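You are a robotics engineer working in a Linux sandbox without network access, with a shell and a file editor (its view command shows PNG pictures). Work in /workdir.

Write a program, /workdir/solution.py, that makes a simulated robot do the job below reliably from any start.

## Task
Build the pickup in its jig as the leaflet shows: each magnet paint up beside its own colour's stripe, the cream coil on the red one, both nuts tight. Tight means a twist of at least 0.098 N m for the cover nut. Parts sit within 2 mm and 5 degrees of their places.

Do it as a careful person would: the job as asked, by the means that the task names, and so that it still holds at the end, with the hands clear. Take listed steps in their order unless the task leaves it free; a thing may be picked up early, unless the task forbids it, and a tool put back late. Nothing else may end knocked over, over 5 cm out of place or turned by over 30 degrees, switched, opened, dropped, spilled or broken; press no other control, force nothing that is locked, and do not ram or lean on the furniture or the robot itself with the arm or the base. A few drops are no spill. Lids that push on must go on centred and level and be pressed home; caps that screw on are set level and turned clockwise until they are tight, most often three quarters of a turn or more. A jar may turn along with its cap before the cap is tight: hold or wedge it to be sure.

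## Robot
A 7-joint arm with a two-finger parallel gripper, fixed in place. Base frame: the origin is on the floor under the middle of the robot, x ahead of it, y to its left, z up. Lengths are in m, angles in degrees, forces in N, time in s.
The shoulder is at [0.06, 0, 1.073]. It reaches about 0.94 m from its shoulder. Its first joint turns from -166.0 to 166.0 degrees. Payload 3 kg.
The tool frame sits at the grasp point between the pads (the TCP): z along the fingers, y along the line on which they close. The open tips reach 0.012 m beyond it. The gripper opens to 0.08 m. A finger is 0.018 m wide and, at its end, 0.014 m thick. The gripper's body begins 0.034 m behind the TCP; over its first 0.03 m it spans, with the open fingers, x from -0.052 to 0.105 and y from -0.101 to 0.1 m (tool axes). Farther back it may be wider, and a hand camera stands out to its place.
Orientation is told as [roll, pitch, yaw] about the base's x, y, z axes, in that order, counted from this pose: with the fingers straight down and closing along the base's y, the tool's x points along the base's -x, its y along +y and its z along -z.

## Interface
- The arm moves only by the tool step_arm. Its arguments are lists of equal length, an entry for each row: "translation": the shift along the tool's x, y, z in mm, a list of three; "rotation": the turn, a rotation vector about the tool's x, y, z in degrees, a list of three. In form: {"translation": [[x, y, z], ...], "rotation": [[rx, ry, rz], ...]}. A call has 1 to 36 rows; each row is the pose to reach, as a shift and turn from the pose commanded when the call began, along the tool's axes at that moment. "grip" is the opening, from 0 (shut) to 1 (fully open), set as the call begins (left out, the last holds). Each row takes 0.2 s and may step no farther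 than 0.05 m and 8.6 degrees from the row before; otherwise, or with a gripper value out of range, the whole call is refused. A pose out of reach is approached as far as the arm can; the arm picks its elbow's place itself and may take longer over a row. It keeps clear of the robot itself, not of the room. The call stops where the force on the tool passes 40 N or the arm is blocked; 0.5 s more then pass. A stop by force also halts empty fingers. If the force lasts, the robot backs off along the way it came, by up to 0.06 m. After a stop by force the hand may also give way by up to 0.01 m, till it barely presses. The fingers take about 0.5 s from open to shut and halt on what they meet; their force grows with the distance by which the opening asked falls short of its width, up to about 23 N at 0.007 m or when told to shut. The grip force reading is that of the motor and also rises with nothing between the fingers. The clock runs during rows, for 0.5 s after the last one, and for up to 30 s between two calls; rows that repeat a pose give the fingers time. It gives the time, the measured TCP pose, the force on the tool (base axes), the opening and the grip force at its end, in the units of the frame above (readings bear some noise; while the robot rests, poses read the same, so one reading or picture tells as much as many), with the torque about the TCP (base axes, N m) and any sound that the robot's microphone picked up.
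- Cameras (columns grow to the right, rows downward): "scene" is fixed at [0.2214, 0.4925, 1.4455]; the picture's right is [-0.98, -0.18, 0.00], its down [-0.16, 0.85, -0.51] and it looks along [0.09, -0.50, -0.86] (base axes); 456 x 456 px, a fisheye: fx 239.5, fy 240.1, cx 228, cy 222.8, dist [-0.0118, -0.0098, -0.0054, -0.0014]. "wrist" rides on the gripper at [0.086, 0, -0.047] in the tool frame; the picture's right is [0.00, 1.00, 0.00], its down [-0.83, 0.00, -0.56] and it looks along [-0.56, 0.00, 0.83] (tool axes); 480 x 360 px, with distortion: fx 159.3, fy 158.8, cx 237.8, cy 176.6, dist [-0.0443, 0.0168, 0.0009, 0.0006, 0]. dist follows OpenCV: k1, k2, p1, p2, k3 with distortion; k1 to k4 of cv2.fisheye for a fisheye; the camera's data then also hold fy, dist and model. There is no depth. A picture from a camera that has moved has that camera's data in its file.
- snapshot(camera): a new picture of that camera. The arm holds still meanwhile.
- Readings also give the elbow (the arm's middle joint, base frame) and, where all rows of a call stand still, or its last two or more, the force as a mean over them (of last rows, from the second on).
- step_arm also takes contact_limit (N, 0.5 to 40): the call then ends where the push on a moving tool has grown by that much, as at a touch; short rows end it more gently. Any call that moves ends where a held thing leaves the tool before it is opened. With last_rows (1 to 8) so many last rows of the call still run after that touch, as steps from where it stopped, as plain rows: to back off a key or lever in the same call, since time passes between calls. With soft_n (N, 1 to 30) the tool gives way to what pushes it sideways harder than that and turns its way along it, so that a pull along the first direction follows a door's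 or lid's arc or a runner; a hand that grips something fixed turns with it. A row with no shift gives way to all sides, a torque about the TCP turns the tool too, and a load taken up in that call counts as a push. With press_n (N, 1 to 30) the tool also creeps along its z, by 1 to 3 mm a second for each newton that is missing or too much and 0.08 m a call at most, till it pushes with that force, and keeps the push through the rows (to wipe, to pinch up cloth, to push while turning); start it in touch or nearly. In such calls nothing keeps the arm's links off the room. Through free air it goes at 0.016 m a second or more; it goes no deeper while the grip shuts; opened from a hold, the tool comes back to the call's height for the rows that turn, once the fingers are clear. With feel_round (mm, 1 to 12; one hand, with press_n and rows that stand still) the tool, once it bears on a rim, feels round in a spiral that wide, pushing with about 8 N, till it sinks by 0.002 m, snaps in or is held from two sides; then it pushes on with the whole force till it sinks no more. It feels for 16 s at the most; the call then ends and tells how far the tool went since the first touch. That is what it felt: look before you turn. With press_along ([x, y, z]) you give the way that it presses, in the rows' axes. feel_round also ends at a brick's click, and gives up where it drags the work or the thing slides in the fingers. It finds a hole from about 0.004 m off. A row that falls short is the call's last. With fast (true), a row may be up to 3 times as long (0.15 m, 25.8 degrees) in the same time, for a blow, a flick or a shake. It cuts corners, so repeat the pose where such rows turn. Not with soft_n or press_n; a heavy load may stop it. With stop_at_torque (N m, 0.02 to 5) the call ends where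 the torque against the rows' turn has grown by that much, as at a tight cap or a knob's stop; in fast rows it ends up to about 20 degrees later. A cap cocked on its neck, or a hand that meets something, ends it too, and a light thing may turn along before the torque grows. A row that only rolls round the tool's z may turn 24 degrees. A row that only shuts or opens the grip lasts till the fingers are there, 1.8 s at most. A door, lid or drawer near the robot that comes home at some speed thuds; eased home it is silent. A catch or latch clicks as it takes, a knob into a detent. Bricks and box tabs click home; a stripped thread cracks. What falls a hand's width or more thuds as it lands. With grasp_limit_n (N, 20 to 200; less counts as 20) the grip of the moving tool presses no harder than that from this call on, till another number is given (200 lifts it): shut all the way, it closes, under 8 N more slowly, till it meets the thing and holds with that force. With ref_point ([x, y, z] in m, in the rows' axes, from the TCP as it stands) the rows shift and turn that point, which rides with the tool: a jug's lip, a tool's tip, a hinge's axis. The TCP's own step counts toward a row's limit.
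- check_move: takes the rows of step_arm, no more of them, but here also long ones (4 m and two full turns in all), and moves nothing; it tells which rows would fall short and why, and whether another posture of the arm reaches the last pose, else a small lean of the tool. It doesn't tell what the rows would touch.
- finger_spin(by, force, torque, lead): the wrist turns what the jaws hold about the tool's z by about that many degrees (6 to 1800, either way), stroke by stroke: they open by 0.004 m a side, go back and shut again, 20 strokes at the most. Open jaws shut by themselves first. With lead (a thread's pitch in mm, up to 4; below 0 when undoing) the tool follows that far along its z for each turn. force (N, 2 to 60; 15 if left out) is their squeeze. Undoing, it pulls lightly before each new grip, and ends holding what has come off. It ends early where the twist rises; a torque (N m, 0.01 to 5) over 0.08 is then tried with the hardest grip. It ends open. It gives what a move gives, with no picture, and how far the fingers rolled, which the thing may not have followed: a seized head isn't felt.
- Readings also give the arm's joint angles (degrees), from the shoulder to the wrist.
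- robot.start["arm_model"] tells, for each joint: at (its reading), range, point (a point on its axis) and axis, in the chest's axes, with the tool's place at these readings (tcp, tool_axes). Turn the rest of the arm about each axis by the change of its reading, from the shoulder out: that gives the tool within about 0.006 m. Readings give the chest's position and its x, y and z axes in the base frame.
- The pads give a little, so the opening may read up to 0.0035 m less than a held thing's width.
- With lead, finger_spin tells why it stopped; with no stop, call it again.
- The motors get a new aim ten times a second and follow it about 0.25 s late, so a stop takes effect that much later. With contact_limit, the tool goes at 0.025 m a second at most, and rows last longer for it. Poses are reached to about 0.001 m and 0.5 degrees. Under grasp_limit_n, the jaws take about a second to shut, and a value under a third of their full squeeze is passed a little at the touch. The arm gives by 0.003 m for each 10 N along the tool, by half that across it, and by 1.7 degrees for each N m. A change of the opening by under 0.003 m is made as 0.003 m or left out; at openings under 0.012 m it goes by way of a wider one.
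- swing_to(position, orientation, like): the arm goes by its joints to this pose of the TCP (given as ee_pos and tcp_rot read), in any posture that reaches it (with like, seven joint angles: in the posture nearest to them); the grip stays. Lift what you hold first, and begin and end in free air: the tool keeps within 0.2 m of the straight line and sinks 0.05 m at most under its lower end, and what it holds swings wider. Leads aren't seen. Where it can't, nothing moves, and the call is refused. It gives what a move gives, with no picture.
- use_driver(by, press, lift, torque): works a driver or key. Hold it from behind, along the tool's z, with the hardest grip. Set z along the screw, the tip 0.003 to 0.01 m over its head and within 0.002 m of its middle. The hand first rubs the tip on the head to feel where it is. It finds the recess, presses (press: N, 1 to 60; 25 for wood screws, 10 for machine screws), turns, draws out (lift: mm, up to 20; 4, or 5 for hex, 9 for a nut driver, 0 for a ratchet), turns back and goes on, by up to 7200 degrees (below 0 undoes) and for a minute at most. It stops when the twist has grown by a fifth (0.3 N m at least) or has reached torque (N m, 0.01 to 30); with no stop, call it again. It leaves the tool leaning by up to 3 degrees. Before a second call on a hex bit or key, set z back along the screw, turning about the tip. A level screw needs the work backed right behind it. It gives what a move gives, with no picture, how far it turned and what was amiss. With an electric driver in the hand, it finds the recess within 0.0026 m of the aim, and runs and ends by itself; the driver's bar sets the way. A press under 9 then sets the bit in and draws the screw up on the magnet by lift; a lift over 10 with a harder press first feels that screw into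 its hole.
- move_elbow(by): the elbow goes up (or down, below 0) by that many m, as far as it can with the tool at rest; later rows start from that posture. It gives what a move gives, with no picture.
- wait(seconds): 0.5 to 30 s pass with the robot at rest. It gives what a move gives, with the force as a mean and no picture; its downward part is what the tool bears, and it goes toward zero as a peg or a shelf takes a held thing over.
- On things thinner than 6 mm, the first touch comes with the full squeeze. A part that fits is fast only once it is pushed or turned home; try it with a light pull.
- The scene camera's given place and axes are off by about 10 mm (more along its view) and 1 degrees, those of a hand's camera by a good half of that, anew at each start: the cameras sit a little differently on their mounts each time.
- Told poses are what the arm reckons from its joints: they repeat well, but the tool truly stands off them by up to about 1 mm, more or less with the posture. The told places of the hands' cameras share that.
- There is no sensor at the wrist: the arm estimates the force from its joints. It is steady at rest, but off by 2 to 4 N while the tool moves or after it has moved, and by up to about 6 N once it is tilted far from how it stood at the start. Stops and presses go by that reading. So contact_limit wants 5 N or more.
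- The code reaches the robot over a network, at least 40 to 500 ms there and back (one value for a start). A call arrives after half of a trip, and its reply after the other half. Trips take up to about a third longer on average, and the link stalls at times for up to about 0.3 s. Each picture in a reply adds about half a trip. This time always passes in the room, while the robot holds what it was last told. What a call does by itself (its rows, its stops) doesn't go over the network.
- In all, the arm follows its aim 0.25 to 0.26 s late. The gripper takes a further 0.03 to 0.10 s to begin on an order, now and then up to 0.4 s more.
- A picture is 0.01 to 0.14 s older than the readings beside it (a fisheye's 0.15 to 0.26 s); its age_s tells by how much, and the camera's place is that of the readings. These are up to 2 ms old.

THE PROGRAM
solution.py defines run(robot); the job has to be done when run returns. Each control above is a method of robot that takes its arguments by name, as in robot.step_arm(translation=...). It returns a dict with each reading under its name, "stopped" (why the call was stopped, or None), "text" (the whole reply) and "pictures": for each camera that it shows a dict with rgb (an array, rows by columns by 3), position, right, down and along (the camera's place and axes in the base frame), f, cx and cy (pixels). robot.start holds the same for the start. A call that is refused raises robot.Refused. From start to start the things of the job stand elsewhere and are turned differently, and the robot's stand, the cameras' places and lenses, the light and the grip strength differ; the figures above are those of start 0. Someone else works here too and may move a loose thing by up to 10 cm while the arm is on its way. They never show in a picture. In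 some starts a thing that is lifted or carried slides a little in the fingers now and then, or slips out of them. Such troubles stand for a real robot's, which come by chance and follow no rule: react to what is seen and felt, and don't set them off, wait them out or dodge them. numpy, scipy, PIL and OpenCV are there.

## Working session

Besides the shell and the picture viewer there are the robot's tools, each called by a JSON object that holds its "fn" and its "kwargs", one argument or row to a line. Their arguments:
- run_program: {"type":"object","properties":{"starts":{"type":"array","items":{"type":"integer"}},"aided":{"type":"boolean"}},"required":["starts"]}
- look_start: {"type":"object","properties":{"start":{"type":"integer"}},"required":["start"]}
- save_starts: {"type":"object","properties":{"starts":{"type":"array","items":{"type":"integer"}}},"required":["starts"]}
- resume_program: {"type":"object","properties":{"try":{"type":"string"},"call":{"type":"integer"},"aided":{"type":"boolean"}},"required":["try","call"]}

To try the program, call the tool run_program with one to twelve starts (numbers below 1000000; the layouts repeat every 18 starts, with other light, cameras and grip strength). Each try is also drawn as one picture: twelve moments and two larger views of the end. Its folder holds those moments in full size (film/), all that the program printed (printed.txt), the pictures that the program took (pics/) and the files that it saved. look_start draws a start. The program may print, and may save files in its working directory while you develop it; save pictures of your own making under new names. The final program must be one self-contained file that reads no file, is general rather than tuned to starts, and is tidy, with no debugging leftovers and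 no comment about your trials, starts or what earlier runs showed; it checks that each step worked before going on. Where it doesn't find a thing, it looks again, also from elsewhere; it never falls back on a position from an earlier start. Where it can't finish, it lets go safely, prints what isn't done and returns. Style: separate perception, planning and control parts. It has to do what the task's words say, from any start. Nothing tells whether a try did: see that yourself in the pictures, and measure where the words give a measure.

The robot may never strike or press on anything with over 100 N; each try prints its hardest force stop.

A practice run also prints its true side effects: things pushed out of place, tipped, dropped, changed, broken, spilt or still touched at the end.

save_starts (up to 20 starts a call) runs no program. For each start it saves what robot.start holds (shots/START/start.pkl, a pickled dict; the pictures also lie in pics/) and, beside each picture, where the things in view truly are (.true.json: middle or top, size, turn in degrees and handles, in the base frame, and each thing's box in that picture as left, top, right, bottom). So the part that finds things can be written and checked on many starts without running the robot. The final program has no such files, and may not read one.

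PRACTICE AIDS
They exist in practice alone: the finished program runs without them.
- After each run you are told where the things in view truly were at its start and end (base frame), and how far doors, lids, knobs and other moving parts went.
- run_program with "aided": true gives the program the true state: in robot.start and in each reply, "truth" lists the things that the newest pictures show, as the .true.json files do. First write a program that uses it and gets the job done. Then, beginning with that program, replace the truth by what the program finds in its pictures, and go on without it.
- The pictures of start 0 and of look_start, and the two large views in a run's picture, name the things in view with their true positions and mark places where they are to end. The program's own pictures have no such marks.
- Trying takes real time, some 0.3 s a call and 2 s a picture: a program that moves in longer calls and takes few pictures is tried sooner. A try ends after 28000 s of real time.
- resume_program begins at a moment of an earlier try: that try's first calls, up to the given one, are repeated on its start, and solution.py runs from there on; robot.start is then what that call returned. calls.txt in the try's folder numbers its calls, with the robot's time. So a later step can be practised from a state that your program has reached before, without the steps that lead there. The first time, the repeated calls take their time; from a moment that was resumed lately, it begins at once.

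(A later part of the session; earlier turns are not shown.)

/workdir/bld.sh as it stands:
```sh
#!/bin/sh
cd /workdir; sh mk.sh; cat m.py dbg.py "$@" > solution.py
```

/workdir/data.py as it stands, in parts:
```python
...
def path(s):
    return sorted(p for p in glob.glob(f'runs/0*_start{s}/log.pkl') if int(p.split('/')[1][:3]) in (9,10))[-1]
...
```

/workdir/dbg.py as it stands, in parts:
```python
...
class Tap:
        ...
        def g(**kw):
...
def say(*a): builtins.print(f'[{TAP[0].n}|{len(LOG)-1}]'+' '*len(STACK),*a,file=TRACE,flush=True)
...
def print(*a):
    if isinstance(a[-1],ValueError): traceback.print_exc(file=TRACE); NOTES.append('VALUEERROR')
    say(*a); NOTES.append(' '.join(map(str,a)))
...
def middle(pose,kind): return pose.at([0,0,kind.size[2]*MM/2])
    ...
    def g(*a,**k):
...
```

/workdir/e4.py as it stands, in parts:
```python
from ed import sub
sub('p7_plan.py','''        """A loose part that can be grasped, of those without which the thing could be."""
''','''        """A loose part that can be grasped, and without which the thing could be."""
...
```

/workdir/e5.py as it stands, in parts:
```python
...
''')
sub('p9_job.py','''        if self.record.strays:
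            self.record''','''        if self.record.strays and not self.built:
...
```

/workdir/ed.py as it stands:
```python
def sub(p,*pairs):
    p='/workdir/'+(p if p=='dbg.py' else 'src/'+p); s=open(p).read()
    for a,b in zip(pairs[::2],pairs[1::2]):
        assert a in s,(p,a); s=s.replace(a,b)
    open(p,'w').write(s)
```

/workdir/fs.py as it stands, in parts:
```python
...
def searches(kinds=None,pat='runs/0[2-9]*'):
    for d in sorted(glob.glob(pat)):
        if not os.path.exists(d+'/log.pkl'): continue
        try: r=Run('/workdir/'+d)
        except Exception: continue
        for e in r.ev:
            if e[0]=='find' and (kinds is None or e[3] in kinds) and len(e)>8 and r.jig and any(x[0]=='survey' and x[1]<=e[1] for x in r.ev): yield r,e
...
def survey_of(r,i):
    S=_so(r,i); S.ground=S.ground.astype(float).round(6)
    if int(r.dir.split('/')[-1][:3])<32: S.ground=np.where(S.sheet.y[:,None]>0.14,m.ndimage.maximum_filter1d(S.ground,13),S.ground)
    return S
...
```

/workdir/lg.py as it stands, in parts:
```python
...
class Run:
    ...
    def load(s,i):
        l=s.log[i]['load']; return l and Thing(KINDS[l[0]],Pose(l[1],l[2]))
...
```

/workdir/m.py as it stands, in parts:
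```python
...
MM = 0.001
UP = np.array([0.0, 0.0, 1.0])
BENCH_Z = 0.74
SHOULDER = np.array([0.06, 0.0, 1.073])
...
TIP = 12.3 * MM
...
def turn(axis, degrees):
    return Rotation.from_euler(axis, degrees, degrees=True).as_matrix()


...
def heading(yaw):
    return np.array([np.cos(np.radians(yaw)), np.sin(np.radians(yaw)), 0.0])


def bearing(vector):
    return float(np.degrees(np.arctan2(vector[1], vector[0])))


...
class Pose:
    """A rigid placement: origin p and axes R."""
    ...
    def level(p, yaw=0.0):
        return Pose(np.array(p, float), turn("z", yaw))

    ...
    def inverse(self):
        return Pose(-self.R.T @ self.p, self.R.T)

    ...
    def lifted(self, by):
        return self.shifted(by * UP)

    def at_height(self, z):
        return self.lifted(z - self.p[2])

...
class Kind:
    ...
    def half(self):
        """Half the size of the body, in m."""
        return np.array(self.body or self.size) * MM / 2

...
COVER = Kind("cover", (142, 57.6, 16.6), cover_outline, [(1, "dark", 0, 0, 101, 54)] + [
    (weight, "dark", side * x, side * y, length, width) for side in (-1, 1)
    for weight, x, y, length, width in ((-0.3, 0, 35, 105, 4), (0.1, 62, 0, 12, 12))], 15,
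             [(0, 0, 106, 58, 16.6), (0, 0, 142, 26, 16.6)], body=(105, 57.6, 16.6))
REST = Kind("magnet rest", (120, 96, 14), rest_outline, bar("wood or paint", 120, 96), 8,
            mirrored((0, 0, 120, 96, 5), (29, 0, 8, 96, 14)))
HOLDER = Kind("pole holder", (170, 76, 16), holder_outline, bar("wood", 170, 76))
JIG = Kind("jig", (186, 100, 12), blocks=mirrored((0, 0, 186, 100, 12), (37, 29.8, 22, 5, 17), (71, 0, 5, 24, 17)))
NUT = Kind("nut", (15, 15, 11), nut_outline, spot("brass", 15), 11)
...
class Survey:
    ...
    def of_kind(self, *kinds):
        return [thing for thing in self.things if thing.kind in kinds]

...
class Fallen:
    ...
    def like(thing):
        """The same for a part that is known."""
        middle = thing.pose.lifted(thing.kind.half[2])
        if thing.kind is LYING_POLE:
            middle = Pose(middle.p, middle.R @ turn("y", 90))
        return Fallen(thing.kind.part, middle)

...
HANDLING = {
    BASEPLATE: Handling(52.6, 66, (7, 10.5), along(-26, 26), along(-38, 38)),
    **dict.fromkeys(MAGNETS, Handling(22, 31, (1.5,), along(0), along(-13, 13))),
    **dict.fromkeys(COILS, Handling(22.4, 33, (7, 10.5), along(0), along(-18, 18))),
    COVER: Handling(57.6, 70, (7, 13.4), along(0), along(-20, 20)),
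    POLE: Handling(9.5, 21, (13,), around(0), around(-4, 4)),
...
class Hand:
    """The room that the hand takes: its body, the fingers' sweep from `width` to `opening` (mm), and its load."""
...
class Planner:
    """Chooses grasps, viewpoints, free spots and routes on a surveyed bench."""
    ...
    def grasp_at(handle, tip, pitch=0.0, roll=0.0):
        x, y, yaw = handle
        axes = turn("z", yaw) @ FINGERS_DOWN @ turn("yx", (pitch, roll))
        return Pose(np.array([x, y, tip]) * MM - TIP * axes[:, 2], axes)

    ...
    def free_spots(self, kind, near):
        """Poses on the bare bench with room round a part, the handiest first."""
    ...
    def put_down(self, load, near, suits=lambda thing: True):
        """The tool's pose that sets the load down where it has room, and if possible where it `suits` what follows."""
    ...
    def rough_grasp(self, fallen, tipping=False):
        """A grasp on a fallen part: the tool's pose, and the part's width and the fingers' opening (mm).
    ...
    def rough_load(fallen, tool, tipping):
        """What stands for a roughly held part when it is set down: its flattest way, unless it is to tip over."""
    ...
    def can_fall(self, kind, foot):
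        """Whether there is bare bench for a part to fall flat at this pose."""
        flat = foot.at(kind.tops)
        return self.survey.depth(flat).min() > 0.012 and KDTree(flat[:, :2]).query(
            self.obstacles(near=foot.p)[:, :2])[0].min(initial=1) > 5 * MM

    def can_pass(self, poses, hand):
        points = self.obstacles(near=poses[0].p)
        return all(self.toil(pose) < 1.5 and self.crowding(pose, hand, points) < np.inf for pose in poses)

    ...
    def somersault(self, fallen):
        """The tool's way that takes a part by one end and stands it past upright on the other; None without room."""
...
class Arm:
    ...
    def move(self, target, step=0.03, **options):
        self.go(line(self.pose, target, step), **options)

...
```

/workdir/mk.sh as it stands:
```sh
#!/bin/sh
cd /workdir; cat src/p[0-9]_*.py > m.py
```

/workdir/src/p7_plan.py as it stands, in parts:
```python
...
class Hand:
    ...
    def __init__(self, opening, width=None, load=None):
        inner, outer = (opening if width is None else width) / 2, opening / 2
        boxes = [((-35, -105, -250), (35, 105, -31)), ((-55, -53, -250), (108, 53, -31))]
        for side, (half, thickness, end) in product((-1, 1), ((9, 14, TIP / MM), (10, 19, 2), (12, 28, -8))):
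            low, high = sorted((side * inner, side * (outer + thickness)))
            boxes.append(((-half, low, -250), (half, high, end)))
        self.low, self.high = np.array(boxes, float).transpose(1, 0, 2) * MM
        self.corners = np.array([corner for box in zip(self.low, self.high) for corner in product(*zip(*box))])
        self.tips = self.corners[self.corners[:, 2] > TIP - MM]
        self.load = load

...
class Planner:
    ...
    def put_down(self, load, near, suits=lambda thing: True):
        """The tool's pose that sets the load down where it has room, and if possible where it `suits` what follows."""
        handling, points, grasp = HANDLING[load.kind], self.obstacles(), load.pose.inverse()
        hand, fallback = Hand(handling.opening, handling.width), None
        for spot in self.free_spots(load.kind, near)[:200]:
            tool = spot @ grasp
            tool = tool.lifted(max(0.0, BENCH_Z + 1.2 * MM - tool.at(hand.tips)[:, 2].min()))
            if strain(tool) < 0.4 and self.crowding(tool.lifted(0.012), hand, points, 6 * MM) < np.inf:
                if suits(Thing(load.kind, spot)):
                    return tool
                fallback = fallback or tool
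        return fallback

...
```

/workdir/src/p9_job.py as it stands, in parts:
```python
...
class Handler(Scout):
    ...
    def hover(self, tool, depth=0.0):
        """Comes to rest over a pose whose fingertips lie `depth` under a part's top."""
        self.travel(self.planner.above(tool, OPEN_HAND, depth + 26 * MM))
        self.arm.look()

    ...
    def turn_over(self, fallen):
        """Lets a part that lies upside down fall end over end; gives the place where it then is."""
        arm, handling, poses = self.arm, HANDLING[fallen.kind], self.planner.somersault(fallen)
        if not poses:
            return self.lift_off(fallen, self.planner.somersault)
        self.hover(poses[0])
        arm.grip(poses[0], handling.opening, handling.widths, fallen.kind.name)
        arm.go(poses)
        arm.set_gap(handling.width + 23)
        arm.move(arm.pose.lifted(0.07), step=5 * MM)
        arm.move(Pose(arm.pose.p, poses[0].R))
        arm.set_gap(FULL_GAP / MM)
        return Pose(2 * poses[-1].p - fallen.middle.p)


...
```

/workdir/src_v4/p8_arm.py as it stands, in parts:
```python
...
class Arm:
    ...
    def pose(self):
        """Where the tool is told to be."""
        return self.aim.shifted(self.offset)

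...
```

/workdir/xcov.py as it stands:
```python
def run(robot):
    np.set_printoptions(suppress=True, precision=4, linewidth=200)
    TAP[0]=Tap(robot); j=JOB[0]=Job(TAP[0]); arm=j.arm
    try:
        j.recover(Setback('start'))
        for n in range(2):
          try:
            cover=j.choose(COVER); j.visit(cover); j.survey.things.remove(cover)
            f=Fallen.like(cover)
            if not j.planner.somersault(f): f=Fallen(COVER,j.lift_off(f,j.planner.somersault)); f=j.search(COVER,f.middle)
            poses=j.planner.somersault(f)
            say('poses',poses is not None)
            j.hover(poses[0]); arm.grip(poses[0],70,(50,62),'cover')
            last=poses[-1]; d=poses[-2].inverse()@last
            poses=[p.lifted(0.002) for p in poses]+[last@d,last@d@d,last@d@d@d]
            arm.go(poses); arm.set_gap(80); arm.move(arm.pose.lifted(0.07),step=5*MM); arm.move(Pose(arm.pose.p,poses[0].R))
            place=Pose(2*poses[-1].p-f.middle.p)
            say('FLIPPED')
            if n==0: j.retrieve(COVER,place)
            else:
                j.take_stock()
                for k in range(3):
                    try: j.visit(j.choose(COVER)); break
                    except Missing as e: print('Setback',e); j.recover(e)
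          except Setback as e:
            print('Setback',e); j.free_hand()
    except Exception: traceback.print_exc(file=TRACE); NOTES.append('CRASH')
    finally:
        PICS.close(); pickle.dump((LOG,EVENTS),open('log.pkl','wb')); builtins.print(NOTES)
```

{"fn": "run_program", "kwargs": {
  "starts": [2,9],
  "aided": true
}}

```text
start 2: the program ran to its end; ended at 167 s after 107 calls; force stops 0; side effects: none; picture: runs/053_start2/film.png
truly, at the start (base frame, m): baseplate middle [0.467, 0.143, 0.758], turned -57.0 degrees; red magnet middle [0.447, 0.437, 0.757], turned -38.0 degrees; cream coil middle [0.676, -0.031, 0.747], turned -66.0 degrees; blue magnet middle [0.48, 0.479, 0.757], turned -38.0 degrees; black coil middle [0.591, 0.067, 0.747], turned 93.0 degrees; pole piece middle [0.314, 0.457, 0.75], turned -130.0 degrees; pole piece middle [0.617, 0.319, 0.75], turned 151.0 degrees; pole piece middle [0.579, 0.397, 0.75], turned 39.0 degrees; pole piece middle [0.345, 0.207, 0.75], turned 108.0 degrees; pole piece middle [0.349, 0.447, 0.75], turned -108.0 degrees; pole piece middle [0.408, 0.226, 0.75], turned -31.0 degrees; pole piece middle [0.72, 0.278, 0.75], turned -44.0 degrees; pole piece middle [0.564, 0.239, 0.762], turned -143.0 degrees; pole piece middle [0.615, 0.18, 0.762], turned -169.0 degrees; pickup cover middle [0.736, 0.166, 0.748], turned -37.0 degrees; cover nut middle [0.722, 0.334, 0.745], turned -80.0 degrees
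truly, at the end (base frame, m): baseplate middle [0.467, 0.143, 0.758], turned -57.0 degrees; red magnet middle [0.447, 0.437, 0.757], turned -38.0 degrees; cream coil middle [0.676, -0.031, 0.747], turned -66.0 degrees; blue magnet middle [0.48, 0.479, 0.757], turned -38.0 degrees; black coil middle [0.591, 0.067, 0.747], turned 93.0 degrees; pole piece middle [0.617, 0.319, 0.75], turned 151.0 degrees; pole piece middle [0.579, 0.397, 0.75], turned 39.0 degrees; pole piece middle [0.345, 0.207, 0.75], turned 108.0 degrees; pole piece middle [0.408, 0.226, 0.75], turned -31.0 degrees; pole piece middle [0.72, 0.278, 0.75], turned -44.0 degrees; pole piece middle [0.564, 0.239, 0.762], turned -143.0 degrees; pole piece middle [0.615, 0.18, 0.762], turned -169.0 degrees; pickup cover middle [0.745, 0.165, 0.748], turned -135.0 degrees; cover nut middle [0.722, 0.334, 0.745], turned -80.0 degrees; pickup leaflet middle [0.736, 0.512, 0.873], turned -44.0 degrees; magnet rest middle [0.463, 0.458, 0.747], turned -38.0 degrees
['CRASH']

start 9: the program ran to its end; ended at 160 s after 107 calls; force stops 0; side effects: none; picture: runs/053_start9/film.png
truly, at the start (base frame, m): baseplate middle [0.288, 0.398, 0.758], turned 167.0 degrees; red magnet middle [0.289, 0.754, 0.757], turned -44.0 degrees; cream coil middle [0.414, 0.336, 0.747], turned 79.0 degrees; blue magnet middle [0.326, 0.793, 0.757], turned -44.0 degrees; black coil middle [0.495, 0.405, 0.747], turned -45.0 degrees; pole piece middle [0.471, 0.613, 0.75], turned 130.0 degrees; pole piece middle [0.412, 0.535, 0.762], turned 29.0 degrees; pole piece middle [0.378, 0.521, 0.762], turned 88.0 degrees; pole piece middle [0.337, 0.602, 0.762], turned -105.0 degrees; pole piece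 middle [0.273, 0.583, 0.75], turned 24.0 degrees; pickup cover middle [0.538, 0.541, 0.748], turned -121.0 degrees; cover nut middle [0.69, 0.5, 0.745], turned 74.0 degrees; burnt valve middle [0.622, 0.315, 0.786], turned -45.0 degrees; cage nut middle [0.699, 0.216, 0.905], turned -45.0 degrees; valve holder middle [0.622, 0.315, 0.75], turned -41.0 degrees; rectifier valve middle [0.725, 0.19, 0.843], turned -45.0 degrees
truly, at the end (base frame, m): baseplate middle [0.288, 0.398, 0.758], turned 167.0 degrees; cream coil middle [0.414, 0.336, 0.747], turned 79.0 degrees; black coil middle [0.495, 0.405, 0.747], turned -45.0 degrees; pole piece middle [0.471, 0.613, 0.75], turned 130.0 degrees; pole piece middle [0.412, 0.535, 0.762], turned 29.0 degrees; pole piece middle [0.378, 0.521, 0.762], turned 88.0 degrees; pole piece middle [0.337, 0.602, 0.762], turned -105.0 degrees; pole piece middle [0.273, 0.583, 0.75], turned 24.0 degrees; pickup cover middle [0.558, 0.536, 0.748], turned -135.0 degrees; magnet rest middle [0.307, 0.774, 0.747], turned -44.0 degrees; pickup leaflet middle [0.603, 0.797, 0.873], turned -40.0 degrees; pole holder middle [0.182, 0.663, 0.748], turned -45.0 degrees; burnt valve middle [0.622, 0.315, 0.786], turned -45.0 degrees; valve holder middle [0.622, 0.315, 0.75], turned -41.0 degrees
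['CRASH']
```

```bash
cd /workdir && tail -40 runs/053_start2/trace.txt | cut -c1-220; tail -12 runs/053_start9/trace.txt | cut -c1-220
```

```text
[0|-1] recover
[0|-1]  measure_jig
[27|13]  jig [0.5657 0.2609 0.752 ] -44.971931170952615 [-0.002  -0.0102  0.006  -0.0026  0.004  -0.0044 -0.0006 -0.0003 -0.0001 -0.0003]
[27|13]  look_over_bench
[69|34]  [('cover', 188, 54, -12, 2.04), ('basep', 14, -151, -12, 1.67), ('cream', 284, -127, -12, 1.66), ('black', 156, -118, -12, 1.75), ('red m', -209, 42, 2, 1.94), ('blue ', -214, 95, 2, 1.9), ('magne', -212, 69, -1
[69|34]    NOT FOUND baseplate [(14, -153, 6, 0)]
[69|34]    NOT FOUND cream coil [(284, -129, -5, 0)]
[69|34]    NOT FOUND pole piece [(-317, -39, -2, 0), (-285, -22, -2, 0), (-118, -194, -2, 0), (-87, -136, -2, 0), (-87, 106, -2, 0), (-5, 77, -2, 0), (14, -17, 10, 0), (92, -22, 10, 0), (97, 121, -2, 0)]
[69|34] visit cover[188.  54. -12.]b2.04
[71|35]     seen cover 1 shown 0.91 moved [ 0.1 -0.5] -0.2 | true [-1.5  0.1 -0.3] 0.2 tilt 0
[71|35] lift_off
[76|37]  lower off [0.04 0.24 0.19]
[79|38]  set_down
[81|39]     held cover [ 1.5 -0.1 -0.6] tilt 0 vs 0 yaw 180
[83|40]      held cover [ 1.1 -0.   0.2] tilt 0 vs 0 yaw 180
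[83|40]   lower off [-0.35  0.22  0.38]
[107|50]    FOUND cover [195.  60.  -4.] upright z [0. 0. 1.] bench True down False | true [-1.  -0.7 -0.3] tilt 0 yaw 0
[107|50] poses False
Traceback (most recent call last):
  File "solution.py", line 2535, in run
    j.hover(poses[0]); arm.grip(poses[0],70,(50,62),'cover')
            ~~~~~^^^
TypeError: 'NoneType' object is not subscriptable
[76|37]  lower off [ 0.37 -0.37 -0.32]
[79|38]  set_down
[81|39]     held cover [-0.5 -2.1 -0.6] tilt 0 vs 0 yaw 180
[83|40]      held cover [-0.5 -2.4  0.1] tilt 0 vs 0 yaw -180
[83|40]   lower off [0.32 0.13 0.33]
[107|50]    FOUND cover [151.  91.  -4.] upright z [0. 0. 1.] bench True down False | true [ 1.  -1.4 -0.3] tilt 0 yaw 0
[107|50] poses False
Traceback (most recent call last):
  File "solution.py", line 2535, in run
    j.hover(poses[0]); arm.grip(poses[0],70,(50,62),'cover')
            ~~~~~^^^
TypeError: 'NoneType' object is not subscriptable
```

```bash
cd /workdir && cat > t91.py <<'E'
from fs import *
seen=set()
for d in sorted(glob.glob('runs/0[4-5]*'))[::-1]:
    if not os.path.exists(d+'/log.pkl'): continue
    L=int(d.split('start')[1])%18
    if L in seen: continue
    r=Run('/workdir/'+d); ev=[e for e in r.ev if e[0]=='survey']
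    if not ev: continue
    seen.add(L)
    out=[]
    for late in (0,1):
        S=survey_of(r,ev[0][1]); c=S.of_kind(COVER)
        if not c: continue
        S.things.remove(c[0]); f=Fallen.like(c[0])
        if late: S.things=[t for t in S.things if t.kind in (JIG,HOLDER,REST,NUT)]
        P=Planner(S,[]); g=P.rough_grasp(f)
        if not g: out.append(None); continue
        tool=g[0]; load=P.rough_load(f,tool,False); middle=(tool@load.pose).inverse()@f.middle
        ok=[]
        def suits(th):
            x=P.somersault(Fallen(COVER,th.pose@middle)); ok.append(x is not None); return x
        pd=P.put_down(load,f.middle.p,suits); out.append((len(ok),any(ok)))
    print(L,out)
E
python3 t91.py
```

```text
9 [(119, False), (152, True)]
2 [(108, False), (96, False)]
4 [(130, False), (136, False)]
3 [(76, False), (143, False)]
1 [None, None]
0 [(32, True), (50, True)]
17 [(144, False), (8, True)]
16 [(71, False), (85, True)]
15 [(15, True), (75, True)]
12 [(127, False), (139, False)]
11 [(136, False), (80, True)]
10 [(124, False), (107, True)]
14 [(88, False), (129, True)]
13 [(74, False), (37, True)]
7 [(144, False), (138, False)]
```

```bash
cd /workdir && cat > t92.py <<'E'
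from fs import *
from collections import Counter
seen=set(); ims=[]
for d in sorted(glob.glob('runs/0[4-5]*'))[::-1]:
    if not os.path.exists(d+'/log.pkl'): continue
    L=int(d.split('start')[1])%18
    if L in seen or L not in (2,4,3,12,7,1): continue
    r=Run('/workdir/'+d); ev=[e for e in r.ev if e[0]=='survey']
    if not ev: continue
    seen.add(L)
    S=survey_of(r,ev[0][1]); c=S.of_kind(COVER)[0]
    S.things=[t for t in S.things if t.kind in (JIG,HOLDER,REST,NUT)]
    P=Planner(S,[]); C=Counter()
    spots=P.free_spots(COVER,c.pose.p)
    kind=COVER; handling=HANDLING[kind]; length=0.142
    grasp = P.grasp_at(((length / 2 + kind.half[0]) / MM - 10, 0, 180), handling.tips[0] + 1.2, -8)
    first=None
    for k,sp in enumerate(spots):
        for yaw in (sp.yaw,sp.yaw+180):
            foot = Pose.level(sp.p - length / 2 * heading(yaw), yaw).at_height(BENCH_Z)
            sideways = -0.6 < heading(yaw) @ heading(bearing(foot.p - SHOULDER)) < 0.3
            flat = foot @ Pose.level([-0.6 * length, 0, 0])
            if not sideways: C['side']+=1; continue
            if not P.can_fall(kind,flat): C['fall']+=1; continue
            poses = [foot @ Pose(angle / 50 * MM * UP, turn("y", -angle)) @ grasp for angle in np.linspace(0, 100, 26)]
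            if not P.can_pass(poses,Hand(70,57.6)): C['pass']+=1; continue
            C['ok']+=1; first=first or k
    print(L,len(spots),C,first)
E
python3 t92.py
```

```text
2 1027 Counter({'side': 1614, 'pass': 170, 'ok': 154, 'fall': 116}) 334
4 885 Counter({'side': 794, 'fall': 386, 'pass': 385, 'ok': 205}) 208
3 808 Counter({'side': 707, 'pass': 360, 'fall': 346, 'ok': 203}) 200
1 963 Counter({'side': 851, 'fall': 408, 'pass': 400, 'ok': 267}) 5
12 957 Counter({'side': 926, 'fall': 481, 'pass': 348, 'ok': 159}) 279
7 991 Counter({'side': 913, 'fall': 501, 'pass': 378, 'ok': 190}) 270
```

```bash
cd /workdir && python3 - <<'E'
from ed import sub
sub('p7_plan.py','self.free_spots(load.kind, near)[:200]','self.free_spots(load.kind, near)')
E
sh bld.sh xcov.py; time python3 t91.py
```

```text
9 [(146, False), (152, True)]
2 [(196, False), (201, True)]
4 [(146, False), (143, True)]
3 [(76, False), (144, True)]
1 [None, None]
0 [(32, True), (50, True)]
17 [(259, False), (8, True)]
16 [(71, False), (85, True)]
15 [(15, True), (75, True)]
12 [(157, False), (204, True)]
11 [(136, False), (80, True)]
10 [(219, False), (107, True)]
14 [(129, False), (129, True)]
13 [(121, False), (37, True)]
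7 [(337, False), (194, True)]
real	0m40.982s
user	0m40.884s
sys	0m0.228s
```

{"fn": "run_program", "kwargs": {
  "starts": [0,15],
  "aided": true
}}

```text
start 0: the program ran to its end; ended at 262 s after 121 calls; force stops 0; side effects: none; picture: runs/054_start0/film.png
truly, at the start (base frame, m): baseplate middle [0.312, 0.402, 0.758], turned 144.0 degrees; red magnet middle [0.283, 0.62, 0.757], turned -43.0 degrees; cream coil middle [0.411, 0.239, 0.747], turned 138.0 degrees; blue magnet middle [0.32, 0.66, 0.757], turned -43.0 degrees; black coil middle [0.494, 0.247, 0.747], turned 145.0 degrees; pole piece middle [0.211, 0.412, 0.75], turned -146.0 degrees; pole piece middle [0.178, 0.473, 0.75], turned 177.0 degrees; pole piece middle [0.153, 0.457, 0.75], turned -82.0 degrees; pole piece middle [0.1, 0.58, 0.75], turned 120.0 degrees; pole piece middle [0.119, 0.517, 0.75], turned 156.0 degrees; pole piece middle [0.343, 0.776, 0.75], turned 97.0 degrees; pole piece middle [0.091, 0.618, 0.75], turned 150.0 degrees; pickup cover middle [0.572, 0.374, 0.748], turned -9.0 degrees; pole holder middle [0.218, 0.557, 0.748], turned -45.0 degrees
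truly, at the end (base frame, m): baseplate middle [0.312, 0.402, 0.758], turned 144.0 degrees; red magnet middle [0.283, 0.621, 0.757], turned -43.0 degrees; cream coil middle [0.411, 0.239, 0.747], turned 138.0 degrees; blue magnet middle [0.32, 0.66, 0.757], turned -43.0 degrees; black coil middle [0.494, 0.247, 0.747], turned 145.0 degrees; pole piece middle [0.343, 0.776, 0.75], turned 97.0 degrees; pickup cover middle [0.577, 0.457, 0.748], turned -46.0 degrees; cover nut middle [0.703, 0.417, 0.745], turned -130.0 degrees; cover nut middle [0.742, 0.382, 0.745], turned 174.0 degrees; pickup leaflet middle [0.614, 0.664, 0.873], turned -48.0 degrees; burnt valve middle [0.658, 0.209, 0.786], turned -45.0 degrees; magnet rest middle [0.302, 0.64, 0.747], turned -43.0 degrees; valve holder middle [0.658, 0.209, 0.75], turned -41.0 degrees; pole holder middle [0.218, 0.557, 0.748], turned -45.0 degrees; cage nut middle [0.734, 0.11, 0.905], turned -45.0 degrees
['Setback stopped in row 30: the arm was blocked (forearm on something outside); the commanded pose is now the measured one', 'Setback no cover is to be seen']

start 15: the program ran to its end; ended at 250 s after 121 calls; force stops 0; side effects: none; picture: runs/054_start15/film.png
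truly, at the start (base frame, m): baseplate middle [0.384, 0.325, 0.758], turned 139.0 degrees; red magnet middle [0.432, 0.583, 0.757], turned -48.0 degrees; cream coil middle [0.584, 0.176, 0.747], turned 8.0 degrees; blue magnet middle [0.471, 0.619, 0.757], turned -48.0 degrees; black coil middle [0.516, 0.27, 0.747], turned -11.0 degrees; pole piece middle [0.14, 0.468, 0.75], turned -122.0 degrees; pickup cover middle [0.655, 0.271, 0.748], turned -48.0 degrees; pole holder middle [0.289, 0.486, 0.748], turned -45.0 degrees
truly, at the end (base frame, m): baseplate middle [0.384, 0.325, 0.758], turned 139.0 degrees; cream coil middle [0.584, 0.176, 0.747], turned 8.0 degrees; blue magnet middle [0.471, 0.619, 0.757], turned -48.0 degrees; black coil middle [0.516, 0.27, 0.747], turned -11.0 degrees; pole piece middle [0.14, 0.468, 0.75], turned -122.0 degrees; pickup cover middle [0.634, 0.398, 0.748], turned -47.0 degrees; cover nut middle [0.704, 0.43, 0.745], turned -105.0 degrees; cover nut middle [0.742, 0.351, 0.745], turned -29.0 degrees; pickup leaflet middle [0.652, 0.691, 0.873], turned -51.0 degrees; magnet rest middle [0.451, 0.601, 0.747], turned -48.0 degrees; burnt valve middle [0.728, 0.138, 0.786], turned -45.0 degrees; valve holder middle [0.728, 0.138, 0.75], turned -41.0 degrees; pole holder middle [0.289, 0.486, 0.748], turned -45.0 degrees; cage nut middle [0.805, 0.039, 0.905], turned -45.0 degrees
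['Setback stopped in row 30: the arm was blocked (hand on something outside); the commanded pose is now the measured one', 'Setback no cover is to be seen']
```

```bash
cd /workdir && tail -22 runs/054_start15/trace.txt | cut -c1-220; ls runs/054_start15/film; cat runs/054_start15/calls.txt | tail -12 | cut -c1-200
```

```text
[69|34]    NOT FOUND pole piece [(-297, -204, -2, 0), (-277, 165, -2, 0), (-238, -68, 8, 0), (-212, -1, -2, 0), (-206, -187, -2, 0), (-125, -147, -2, 0), (-103, -196, -2, 0), (-69, -74, -2, 0), (-17, 20, 10, 0), (30, -38
[69|34] visit cover[206.  21. -12.]b1.93
[71|35]     seen cover 1 shown 0.86 moved [ 0.5 -0.5] 0.1 | true [ 0.4  1.  -0.3] -179.8 tilt 0
[71|35] lift_off
[76|37]  lower off [0.73 0.6  0.37]
[79|38]  set_down
[81|39]     held cover [ 0.6 -0.6 -0.3] tilt 0 vs 0 yaw -180
[82|39]      ! step_arm stopped in row 7: the force on the tool changed by as much as was aske F [0.4, 0.1, 1.8] gap 0.0571 []
[83|40]      held cover [ 1.6 -1.   0.1] tilt 0 vs 0 yaw -180
[83|40]   lower off [0.69 0.07 0.31]
[107|50]    FOUND cover [195.  89.  -4.] upright z [0. 0. 1.] bench True down False | true [-0.6  0.9 -0.3] tilt 0 yaw 1
[107|50] poses True
[112|52] lower off [-0.08 -0.82  0.51]
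[115|53]   ! step_arm stopped in row 30: the arm was blocked (hand on something outside); th F [-0.4, 1.1, 0.6] gap 0.0574 ['the wrist leant on something, up to 41 N', 'hardest press of base, trunk or arm so far: 38 N']
[115|53] Setback stopped in row 30: the arm was blocked (hand on something outside); the commanded pose is now the measured one
[116|53]    ! step_arm  F [-0.4, 1.0, 0.7] gap 0.0634 ['the wrist leant on something, up to 7 N', 'hardest press of base, trunk or arm so far: 38 N']
[117|53]    ! step_arm  F [-1.2, 1.4, -0.5] gap 0.0634 ['the wrist leant on something, up to 5 N', 'hardest press of base, trunk or arm so far: 38 N']
[118|53]    ! step_arm  F [-1.0, 1.4, -0.6] gap 0.0799 ['hardest press of base, trunk or arm so far: 38 N']
[118|53] Setback no cover is to be seen
[119|53]    ! step_arm  F [-1.1, 1.5, -0.5] gap 0.0799 ['hardest press of base, trunk or arm so far: 38 N']
[120|53]    ! step_arm  F [-1.1, 1.9, 0.1] gap 0.0799 ['hardest press of base, trunk or arm so far: 38 N']
[121|53]    ! step_arm  F [-0.9, 2.1, 0.4] gap 0.0799 ['hardest press of base, trunk or arm so far: 38 N']
00_0s.png
01_16s.png
02_29s.png
03_49s.png
04_62s.png
05_78s.png
06_89s.png
07_109s.png
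08_155s.png
09_187s.png
10_209s.png
11_250s.png
110 227.1 s step_arm
111 230.2 s step_arm
112 230.5 s snapshot
113 232.3 s step_arm
114 232.7 s snapshot
115 239.7 s step_arm
116 241.4 s step_arm
117 243.3 s step_arm
118 245.0 s step_arm
119 246.4 s step_arm
120 248.3 s step_arm
121 249.8 s step_arm
```

View /workdir/runs/054_start15/film.png

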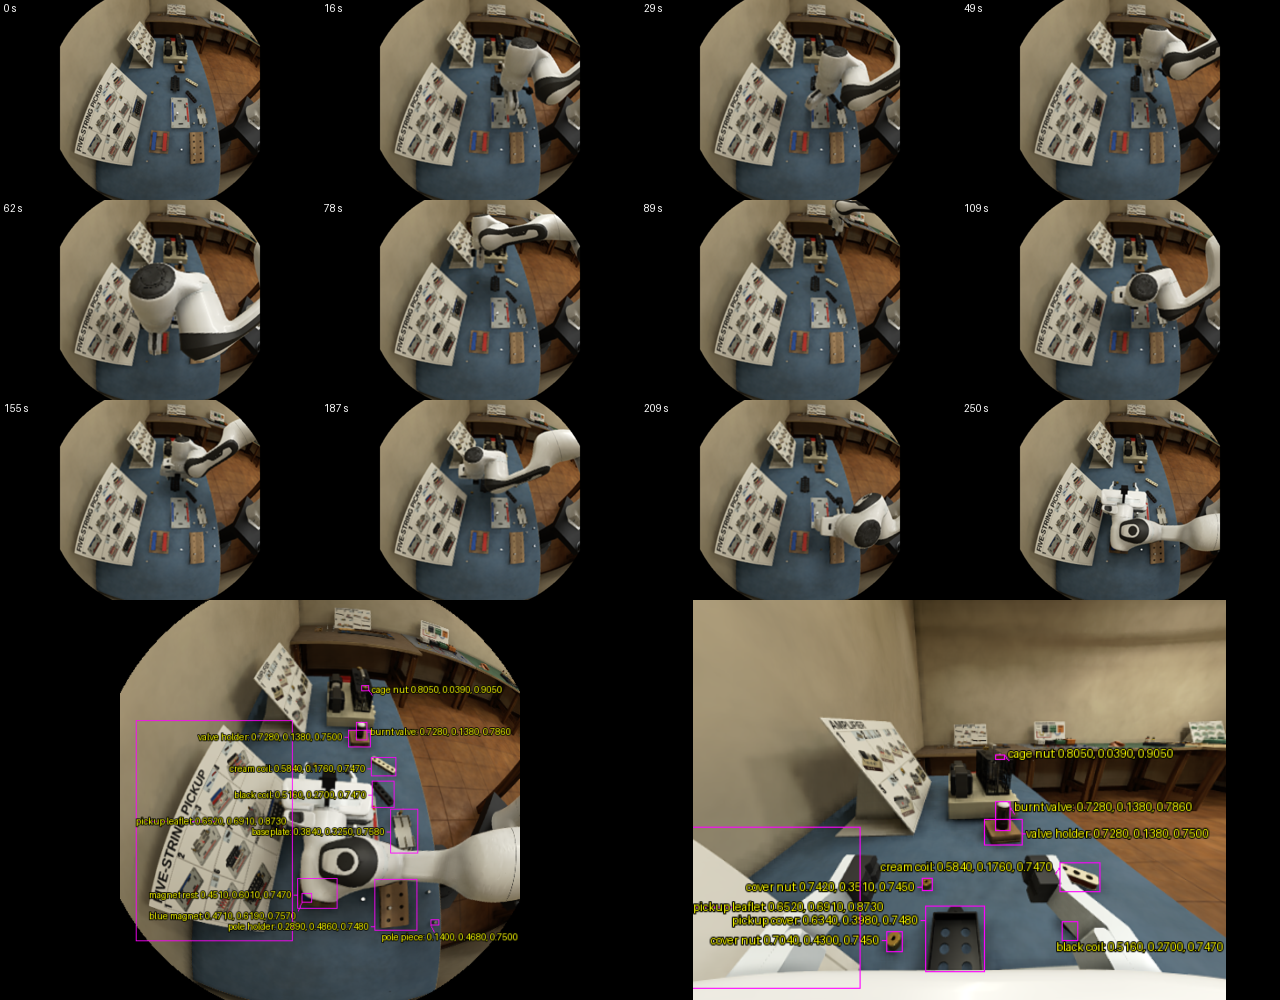

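```bash
cd /workdir && python3 - <<'E'
from ed import sub
sub('p7_plan.py','((-55, -53, -250), (108, 53, -31))','((-55, -53, -280), (108, 53, -31))')
sub('p9_job.py','arm.move(arm.pose.lifted(0.07), step=5 * MM)','arm.move(arm.pose.lifted(0.75 * fallen.kind.size[0] * MM), step=5 * MM)')
s=open('xcov.py').read()
s=s.replace('''            j.hover(poses[0]); arm.grip''','''            poses=[p@Pose(TIP*UP)@Pose(np.zeros(3),turn('y',-14))@Pose(-TIP*UP) for p in poses]
            say('tilts',poses[0].tilt,poses[-1].tilt)
            j.hover(poses[0]); arm.grip''').replace('lifted(0.07)','lifted(0.106)')
open('xcov.py','w').write(s)
E
sh bld.sh xcov.py; python3 - <<'E'
from lg import *
g=Planner.grasp_at((113,0,180),8,-8)
p=Pose(np.zeros(3),turn('y',-100))@g
print(g.tilt,p.tilt,(p@Pose(np.zeros(3),turn('y',-14))).tilt)
E
```

```text
8.000000000000027 88.00000000000001 78.0
```

```bash
cd /workdir && python3 - <<'E'
from lg import *
g=Planner.grasp_at((113,0,180),8,-8)
p=Pose(np.zeros(3),turn('y',-100))@g
print(g.R[:,2],p.R[:,2],(p@Pose(np.zeros(3),turn('y',-14))).R[:,2])
E
```

```text
[-0.139  0.    -0.99 ] [0.999 0.    0.035] [ 0.978  0.    -0.208]
```

{"fn": "run_program", "kwargs": {
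  "starts": [0,15],
  "aided": true
}}

```text
start 0: the program ran to its end; ended at 326 s after 151 calls; force stops 0; side effects: none; picture: runs/055_start0/film.png
truly, at the start (base frame, m): baseplate middle [0.312, 0.402, 0.758], turned 144.0 degrees; red magnet middle [0.283, 0.62, 0.757], turned -43.0 degrees; cream coil middle [0.411, 0.239, 0.747], turned 138.0 degrees; blue magnet middle [0.32, 0.66, 0.757], turned -43.0 degrees; black coil middle [0.494, 0.247, 0.747], turned 145.0 degrees; pole piece middle [0.211, 0.412, 0.75], turned -146.0 degrees; pole piece middle [0.178, 0.473, 0.75], turned 177.0 degrees; pole piece middle [0.153, 0.457, 0.75], turned -82.0 degrees; pole piece middle [0.1, 0.58, 0.75], turned 120.0 degrees; pole piece middle [0.119, 0.517, 0.75], turned 156.0 degrees; pole piece middle [0.343, 0.776, 0.75], turned 97.0 degrees; pole piece middle [0.091, 0.618, 0.75], turned 150.0 degrees; pickup cover middle [0.572, 0.374, 0.748], turned -9.0 degrees; pole holder middle [0.218, 0.557, 0.748], turned -45.0 degrees
truly, at the end (base frame, m): baseplate middle [0.312, 0.402, 0.758], turned 144.0 degrees; red magnet middle [0.283, 0.62, 0.757], turned -43.0 degrees; cream coil middle [0.411, 0.239, 0.747], turned 138.0 degrees; blue magnet middle [0.32, 0.66, 0.757], turned -43.0 degrees; pole piece middle [0.211, 0.412, 0.75], turned -146.0 degrees; pole piece middle [0.1, 0.58, 0.75], turned 120.0 degrees; pole piece middle [0.343, 0.776, 0.75], turned 97.0 degrees; pole piece middle [0.465, 0.435, 0.762], turned -87.0 degrees; pole piece middle [0.091, 0.618, 0.75], turned 150.0 degrees; pole piece middle [0.369, 0.305, 0.75], turned 88.0 degrees; pole piece middle [0.426, 0.632, 0.75], turned -116.0 degrees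; pickup cover middle [0.561, 0.466, 0.748], turned -43.0 degrees; pickup leaflet middle [0.614, 0.664, 0.873], turned -48.0 degrees; magnet rest middle [0.302, 0.64, 0.747], turned -43.0 degrees; pole holder middle [0.218, 0.557, 0.748], turned -45.0 degrees; cage nut middle [0.734, 0.11, 0.905], turned -45.0 degrees
['Setback the fingers met something over the cover', 'Setback no cover is to be seen']

start 15: the program ran to its end; ended at 961 s after 464 calls; force stops 0; side effects: none; picture: runs/055_start15/film.png
truly, at the start (base frame, m): baseplate middle [0.384, 0.325, 0.758], turned 139.0 degrees; red magnet middle [0.432, 0.583, 0.757], turned -48.0 degrees; cream coil middle [0.584, 0.176, 0.747], turned 8.0 degrees; blue magnet middle [0.471, 0.619, 0.757], turned -48.0 degrees; black coil middle [0.516, 0.27, 0.747], turned -11.0 degrees; pole piece middle [0.14, 0.468, 0.75], turned -122.0 degrees; pickup cover middle [0.655, 0.271, 0.748], turned -48.0 degrees; pole holder middle [0.289, 0.486, 0.748], turned -45.0 degrees
truly, at the end (base frame, m): baseplate middle [0.384, 0.325, 0.758], turned 139.0 degrees; red magnet middle [0.432, 0.583, 0.757], turned -48.0 degrees; blue magnet middle [0.471, 0.619, 0.757], turned -48.0 degrees; black coil middle [0.516, 0.27, 0.747], turned -11.0 degrees; pole piece middle [0.488, 0.353, 0.762], turned -154.0 degrees; pole piece middle [0.14, 0.468, 0.75], turned -122.0 degrees; pole piece middle [0.416, 0.714, 0.75], turned 63.0 degrees; pole piece middle [0.278, 0.522, 0.76], turned -94.0 degrees; pole piece middle [0.282, 0.336, 0.75], turned -82.0 degrees; pole piece middle [0.496, 0.427, 0.762], turned -80.0 degrees; pole piece middle [0.344, 0.551, 0.75], turned -51.0 degrees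; pickup cover middle [0.64, 0.382, 0.748], turned -43.0 degrees; cover nut middle [0.704, 0.43, 0.745], turned -105.0 degrees; magnet rest middle [0.451, 0.601, 0.747], turned -48.0 degrees; pickup leaflet middle [0.652, 0.691, 0.873], turned -51.0 degrees; pole holder middle [0.289, 0.486, 0.748], turned -45.0 degrees
["Setback the cover isn't where it was seen"]
```

```bash
cd /workdir && tail -n +12 runs/055_start15/trace.txt | cut -c1-200 | grep -v 'NOT FOUND pole'; tail -16 runs/055_start0/trace.txt | cut -c1-220
```

```text
[79|38]  set_down
[81|39]     held cover [ 0.9 -0.5  0.1] tilt 1 vs 0 yaw 180
[83|40]      held cover [ 0.3 -0.4 -0.1] tilt 1 vs 0 yaw 179
[83|40]   lower off [0.31 0.37 1.15]
[107|50]    FOUND cover [195.  90.  -4.] upright z [0. 0. 1.] bench True down False | true [-0.4  0.2 -0.3] tilt 0 yaw 0
[107|50] poses True
[107|50] tilts 22.000000000000032 78.0
[112|52] lower off [-0.23 -0.5   0.1 ]
[118|53] FLIPPED
[118|53] retrieve
[139|63]     FOUND cover [86. 92. -4.] upright z [ 0.  0. -1.] bench True down True | true [-0.6  0.9 -0.3] tilt 180 yaw 2
[139|63]  turn_over
[139|63]   lift_off
[144|65]    lower off [ 0.62  0.24 -0.51]
[147|66]    set_down
[149|67]       held cover [0.6 0.2 0.2] tilt 180 vs 0 yaw -178
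[150|67]        ! step_arm stopped in row 7: the force on the tool changed by as much as was aske F [-1.1, 0.7, 0.5] gap 0.0571 []
[151|68]        held cover [ 0.6 -0.5 -0.1] tilt 180 vs 0 yaw -179
[151|68]     lower off [0.71 0.34 1.  ]
[175|78]     FOUND cover [196.  91.  -4.] upright z [ 0.  0. -1.] bench True down True | true [-1.1  0.4 -0.3] tilt 180 yaw 0
[175|78]  turn_over
[180|80]   lower off [ 0.4  -0.23  0.49]
[208|91]     FOUND cover [116.  89.  -4.] upright z [0. 0. 1.] bench True down False | true [-1.6  1.1 -0.3] tilt 0 yaw -1
[208|91]  visit cover[116.  89. -12.]b3.00
[208|91]   straighten_arm
[214|92]      seen cover 1 shown 0.78 moved [-1.3  0.4] -1.1 | true [-0.3  0.7 -0.3] -179.7 tilt 0
[214|92] visit cover[115.  88. -12.]b3.00
[216|93]     seen cover 1 shown 0.74 moved [-0.1 -0.3] -0.0 | true [-0.3  1.  -0.3] -179.6 tilt 0
[216|93] lift_off
[221|95]  lower off [ 0.34  0.84 -0.09]
[224|96]  set_down
[226|97]     held cover [ 0.6 -0.9 -0.2] tilt 0 vs 0 yaw 180
[228|98]      held cover [ 0.7 -1.   0.4] tilt 0 vs 0 yaw -180
[228|98]   lower off [0.08 0.51 0.62]
[252|108]    FOUND cover [194.  89.  -4.] upright z [0. 0. 1.] bench True down False | true [-0.   0.4 -0.3] tilt 0 yaw 1
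[252|108] poses True
[252|108] tilts 22.000000000000014 78.0
[257|110] lower off [0.39 0.01 0.51]
[263|111] FLIPPED
[263|111] look_over_bench
[263|111]  straighten_arm
[310|132] [('cover', 89, 89, -12, 1.33), ('basep', -23, -131, -12, 1.74), ('cream', 224, -95, -12, 1.71), ('black', 108, -77, -12, 1.81), ('red m', -173, 84, 2, 1.84), ('blue ', -169, 138, 2, 1.89), (
[310|132]   NOT FOUND cover [(89, 89, -4, 180)]
[310|132] visit cover[ 89.  89. -12.]b1.33
[310|132]  straighten_arm
[316|133]     seen cover 1 shown 0.36 moved [ 0.5 -0.2] -0.2 | true [-0.9  0.4 -0.3] -0.1 tilt 180
[316|133] Setback the cover isn't where it was seen
[316|133] recover
[319|133]  look_over_bench
[319|133]   straighten_arm
[366|154]  [('basep', -23, -131, -12, 1.74), ('cream', 224, -95, -12, 1.71), ('black', 109, -78, -12, 1.81), ('red m', -173, 85, 2, 1.87), ('blue ', -169, 138, 2, 1.89), ('magne', -171, 111, -12, 1.0)
[366|154]    FOUND cover [89. 89. -4.] upright z [ 0.  0. -1.] bench True down True | true [-0.  -0.1 -0.3] tilt 180 yaw 0
[366|154]  retrieve
[387|164]      FOUND cover [89. 89. -4.] upright z [ 0.  0. -1.] bench True down True | true [-0.9 -0.2 -0.3] tilt 180 yaw 0
[387|164]   turn_over
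[387|164]    lift_off
[392|166]     lower off [ 0.04 -0.34  0.31]
[395|167]     set_down
[397|168]        held cover [0.2 0.7 0.4] tilt 180 vs 0 yaw -179
[399|169]         held cover [0.6 0.1 0.5] tilt 180 vs 0 yaw -180
[399|169]      lower off [ 0.28 -0.01  0.71]
[423|179]      FOUND cover [195.  90.  -4.] upright z [ 0.  0. -1.] bench True down True | true [-0.2  0.9 -0.3] tilt 180 yaw -1
[423|179]   turn_over
[428|181]    lower off [0.16 0.04 0.07]
[456|192]      FOUND cover [118.  90.  -4.] upright z [0. 0. 1.] bench True down False | true [-0.8  1.1 -0.3] tilt 0 yaw 0
[456|192]   visit cover[118.  90. -12.]b3.00
[456|192]    straighten_arm
[462|193]       seen cover 1 shown 0.75 moved [-0.7 -0.1] -0.8 | true [-0.1  1.2 -0.3] -179.6 tilt 0
[462|193] visit cover[118.  89. -12.]b3.00
[464|194]     seen cover 1 shown 0.72 moved [-0.1  0. ] 0.0 | true [ 0.   1.2 -0.3] -179.6 tilt 0
[81|39]     held cover [ 0.3 -1.4 -0.9] tilt 0 vs 0 yaw 180
[83|40]      held cover [ 0.4 -1.4  0.1] tilt 0 vs 0 yaw 180
[83|40]   lower off [-0.12 -0.07  0.26]
[107|50]    FOUND cover [210.  91.  -4.] upright z [0. 0. 1.] bench True down False | true [-1.5 -1.5 -0.3] tilt 0 yaw 0
[107|50] poses True
[107|50] tilts 22.000000000000014 78.0
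[113|52] lower off [-0.17 -0.37  0.38]
[119|53] FLIPPED
[119|53] retrieve
[140|63]     FOUND cover [102.  94.  -4.] upright z [ 0.  0. -1.] bench True down True | true [-2.1 -1.6 -0.3] tilt 180 yaw 1
[140|63]  turn_over
[140|63]   lift_off
[144|64]       ! step_arm stopped in row 15: the force on the tool changed by as much as was ask F [0.1, -0.7, 2.8] gap 0.0696 []
[145|65]    lower off [-0.38 -0.02  5.6 ]
[145|65] Setback the fingers met something over the cover
[148|65] Setback no cover is to be seen
```

```bash
cd /workdir && sh bld.sh; rm -rf src_v8; cp -r src src_v8; df -h /workdir | tail -1
```

```text
/dev/vda        252G   18G   64G  23% /
```

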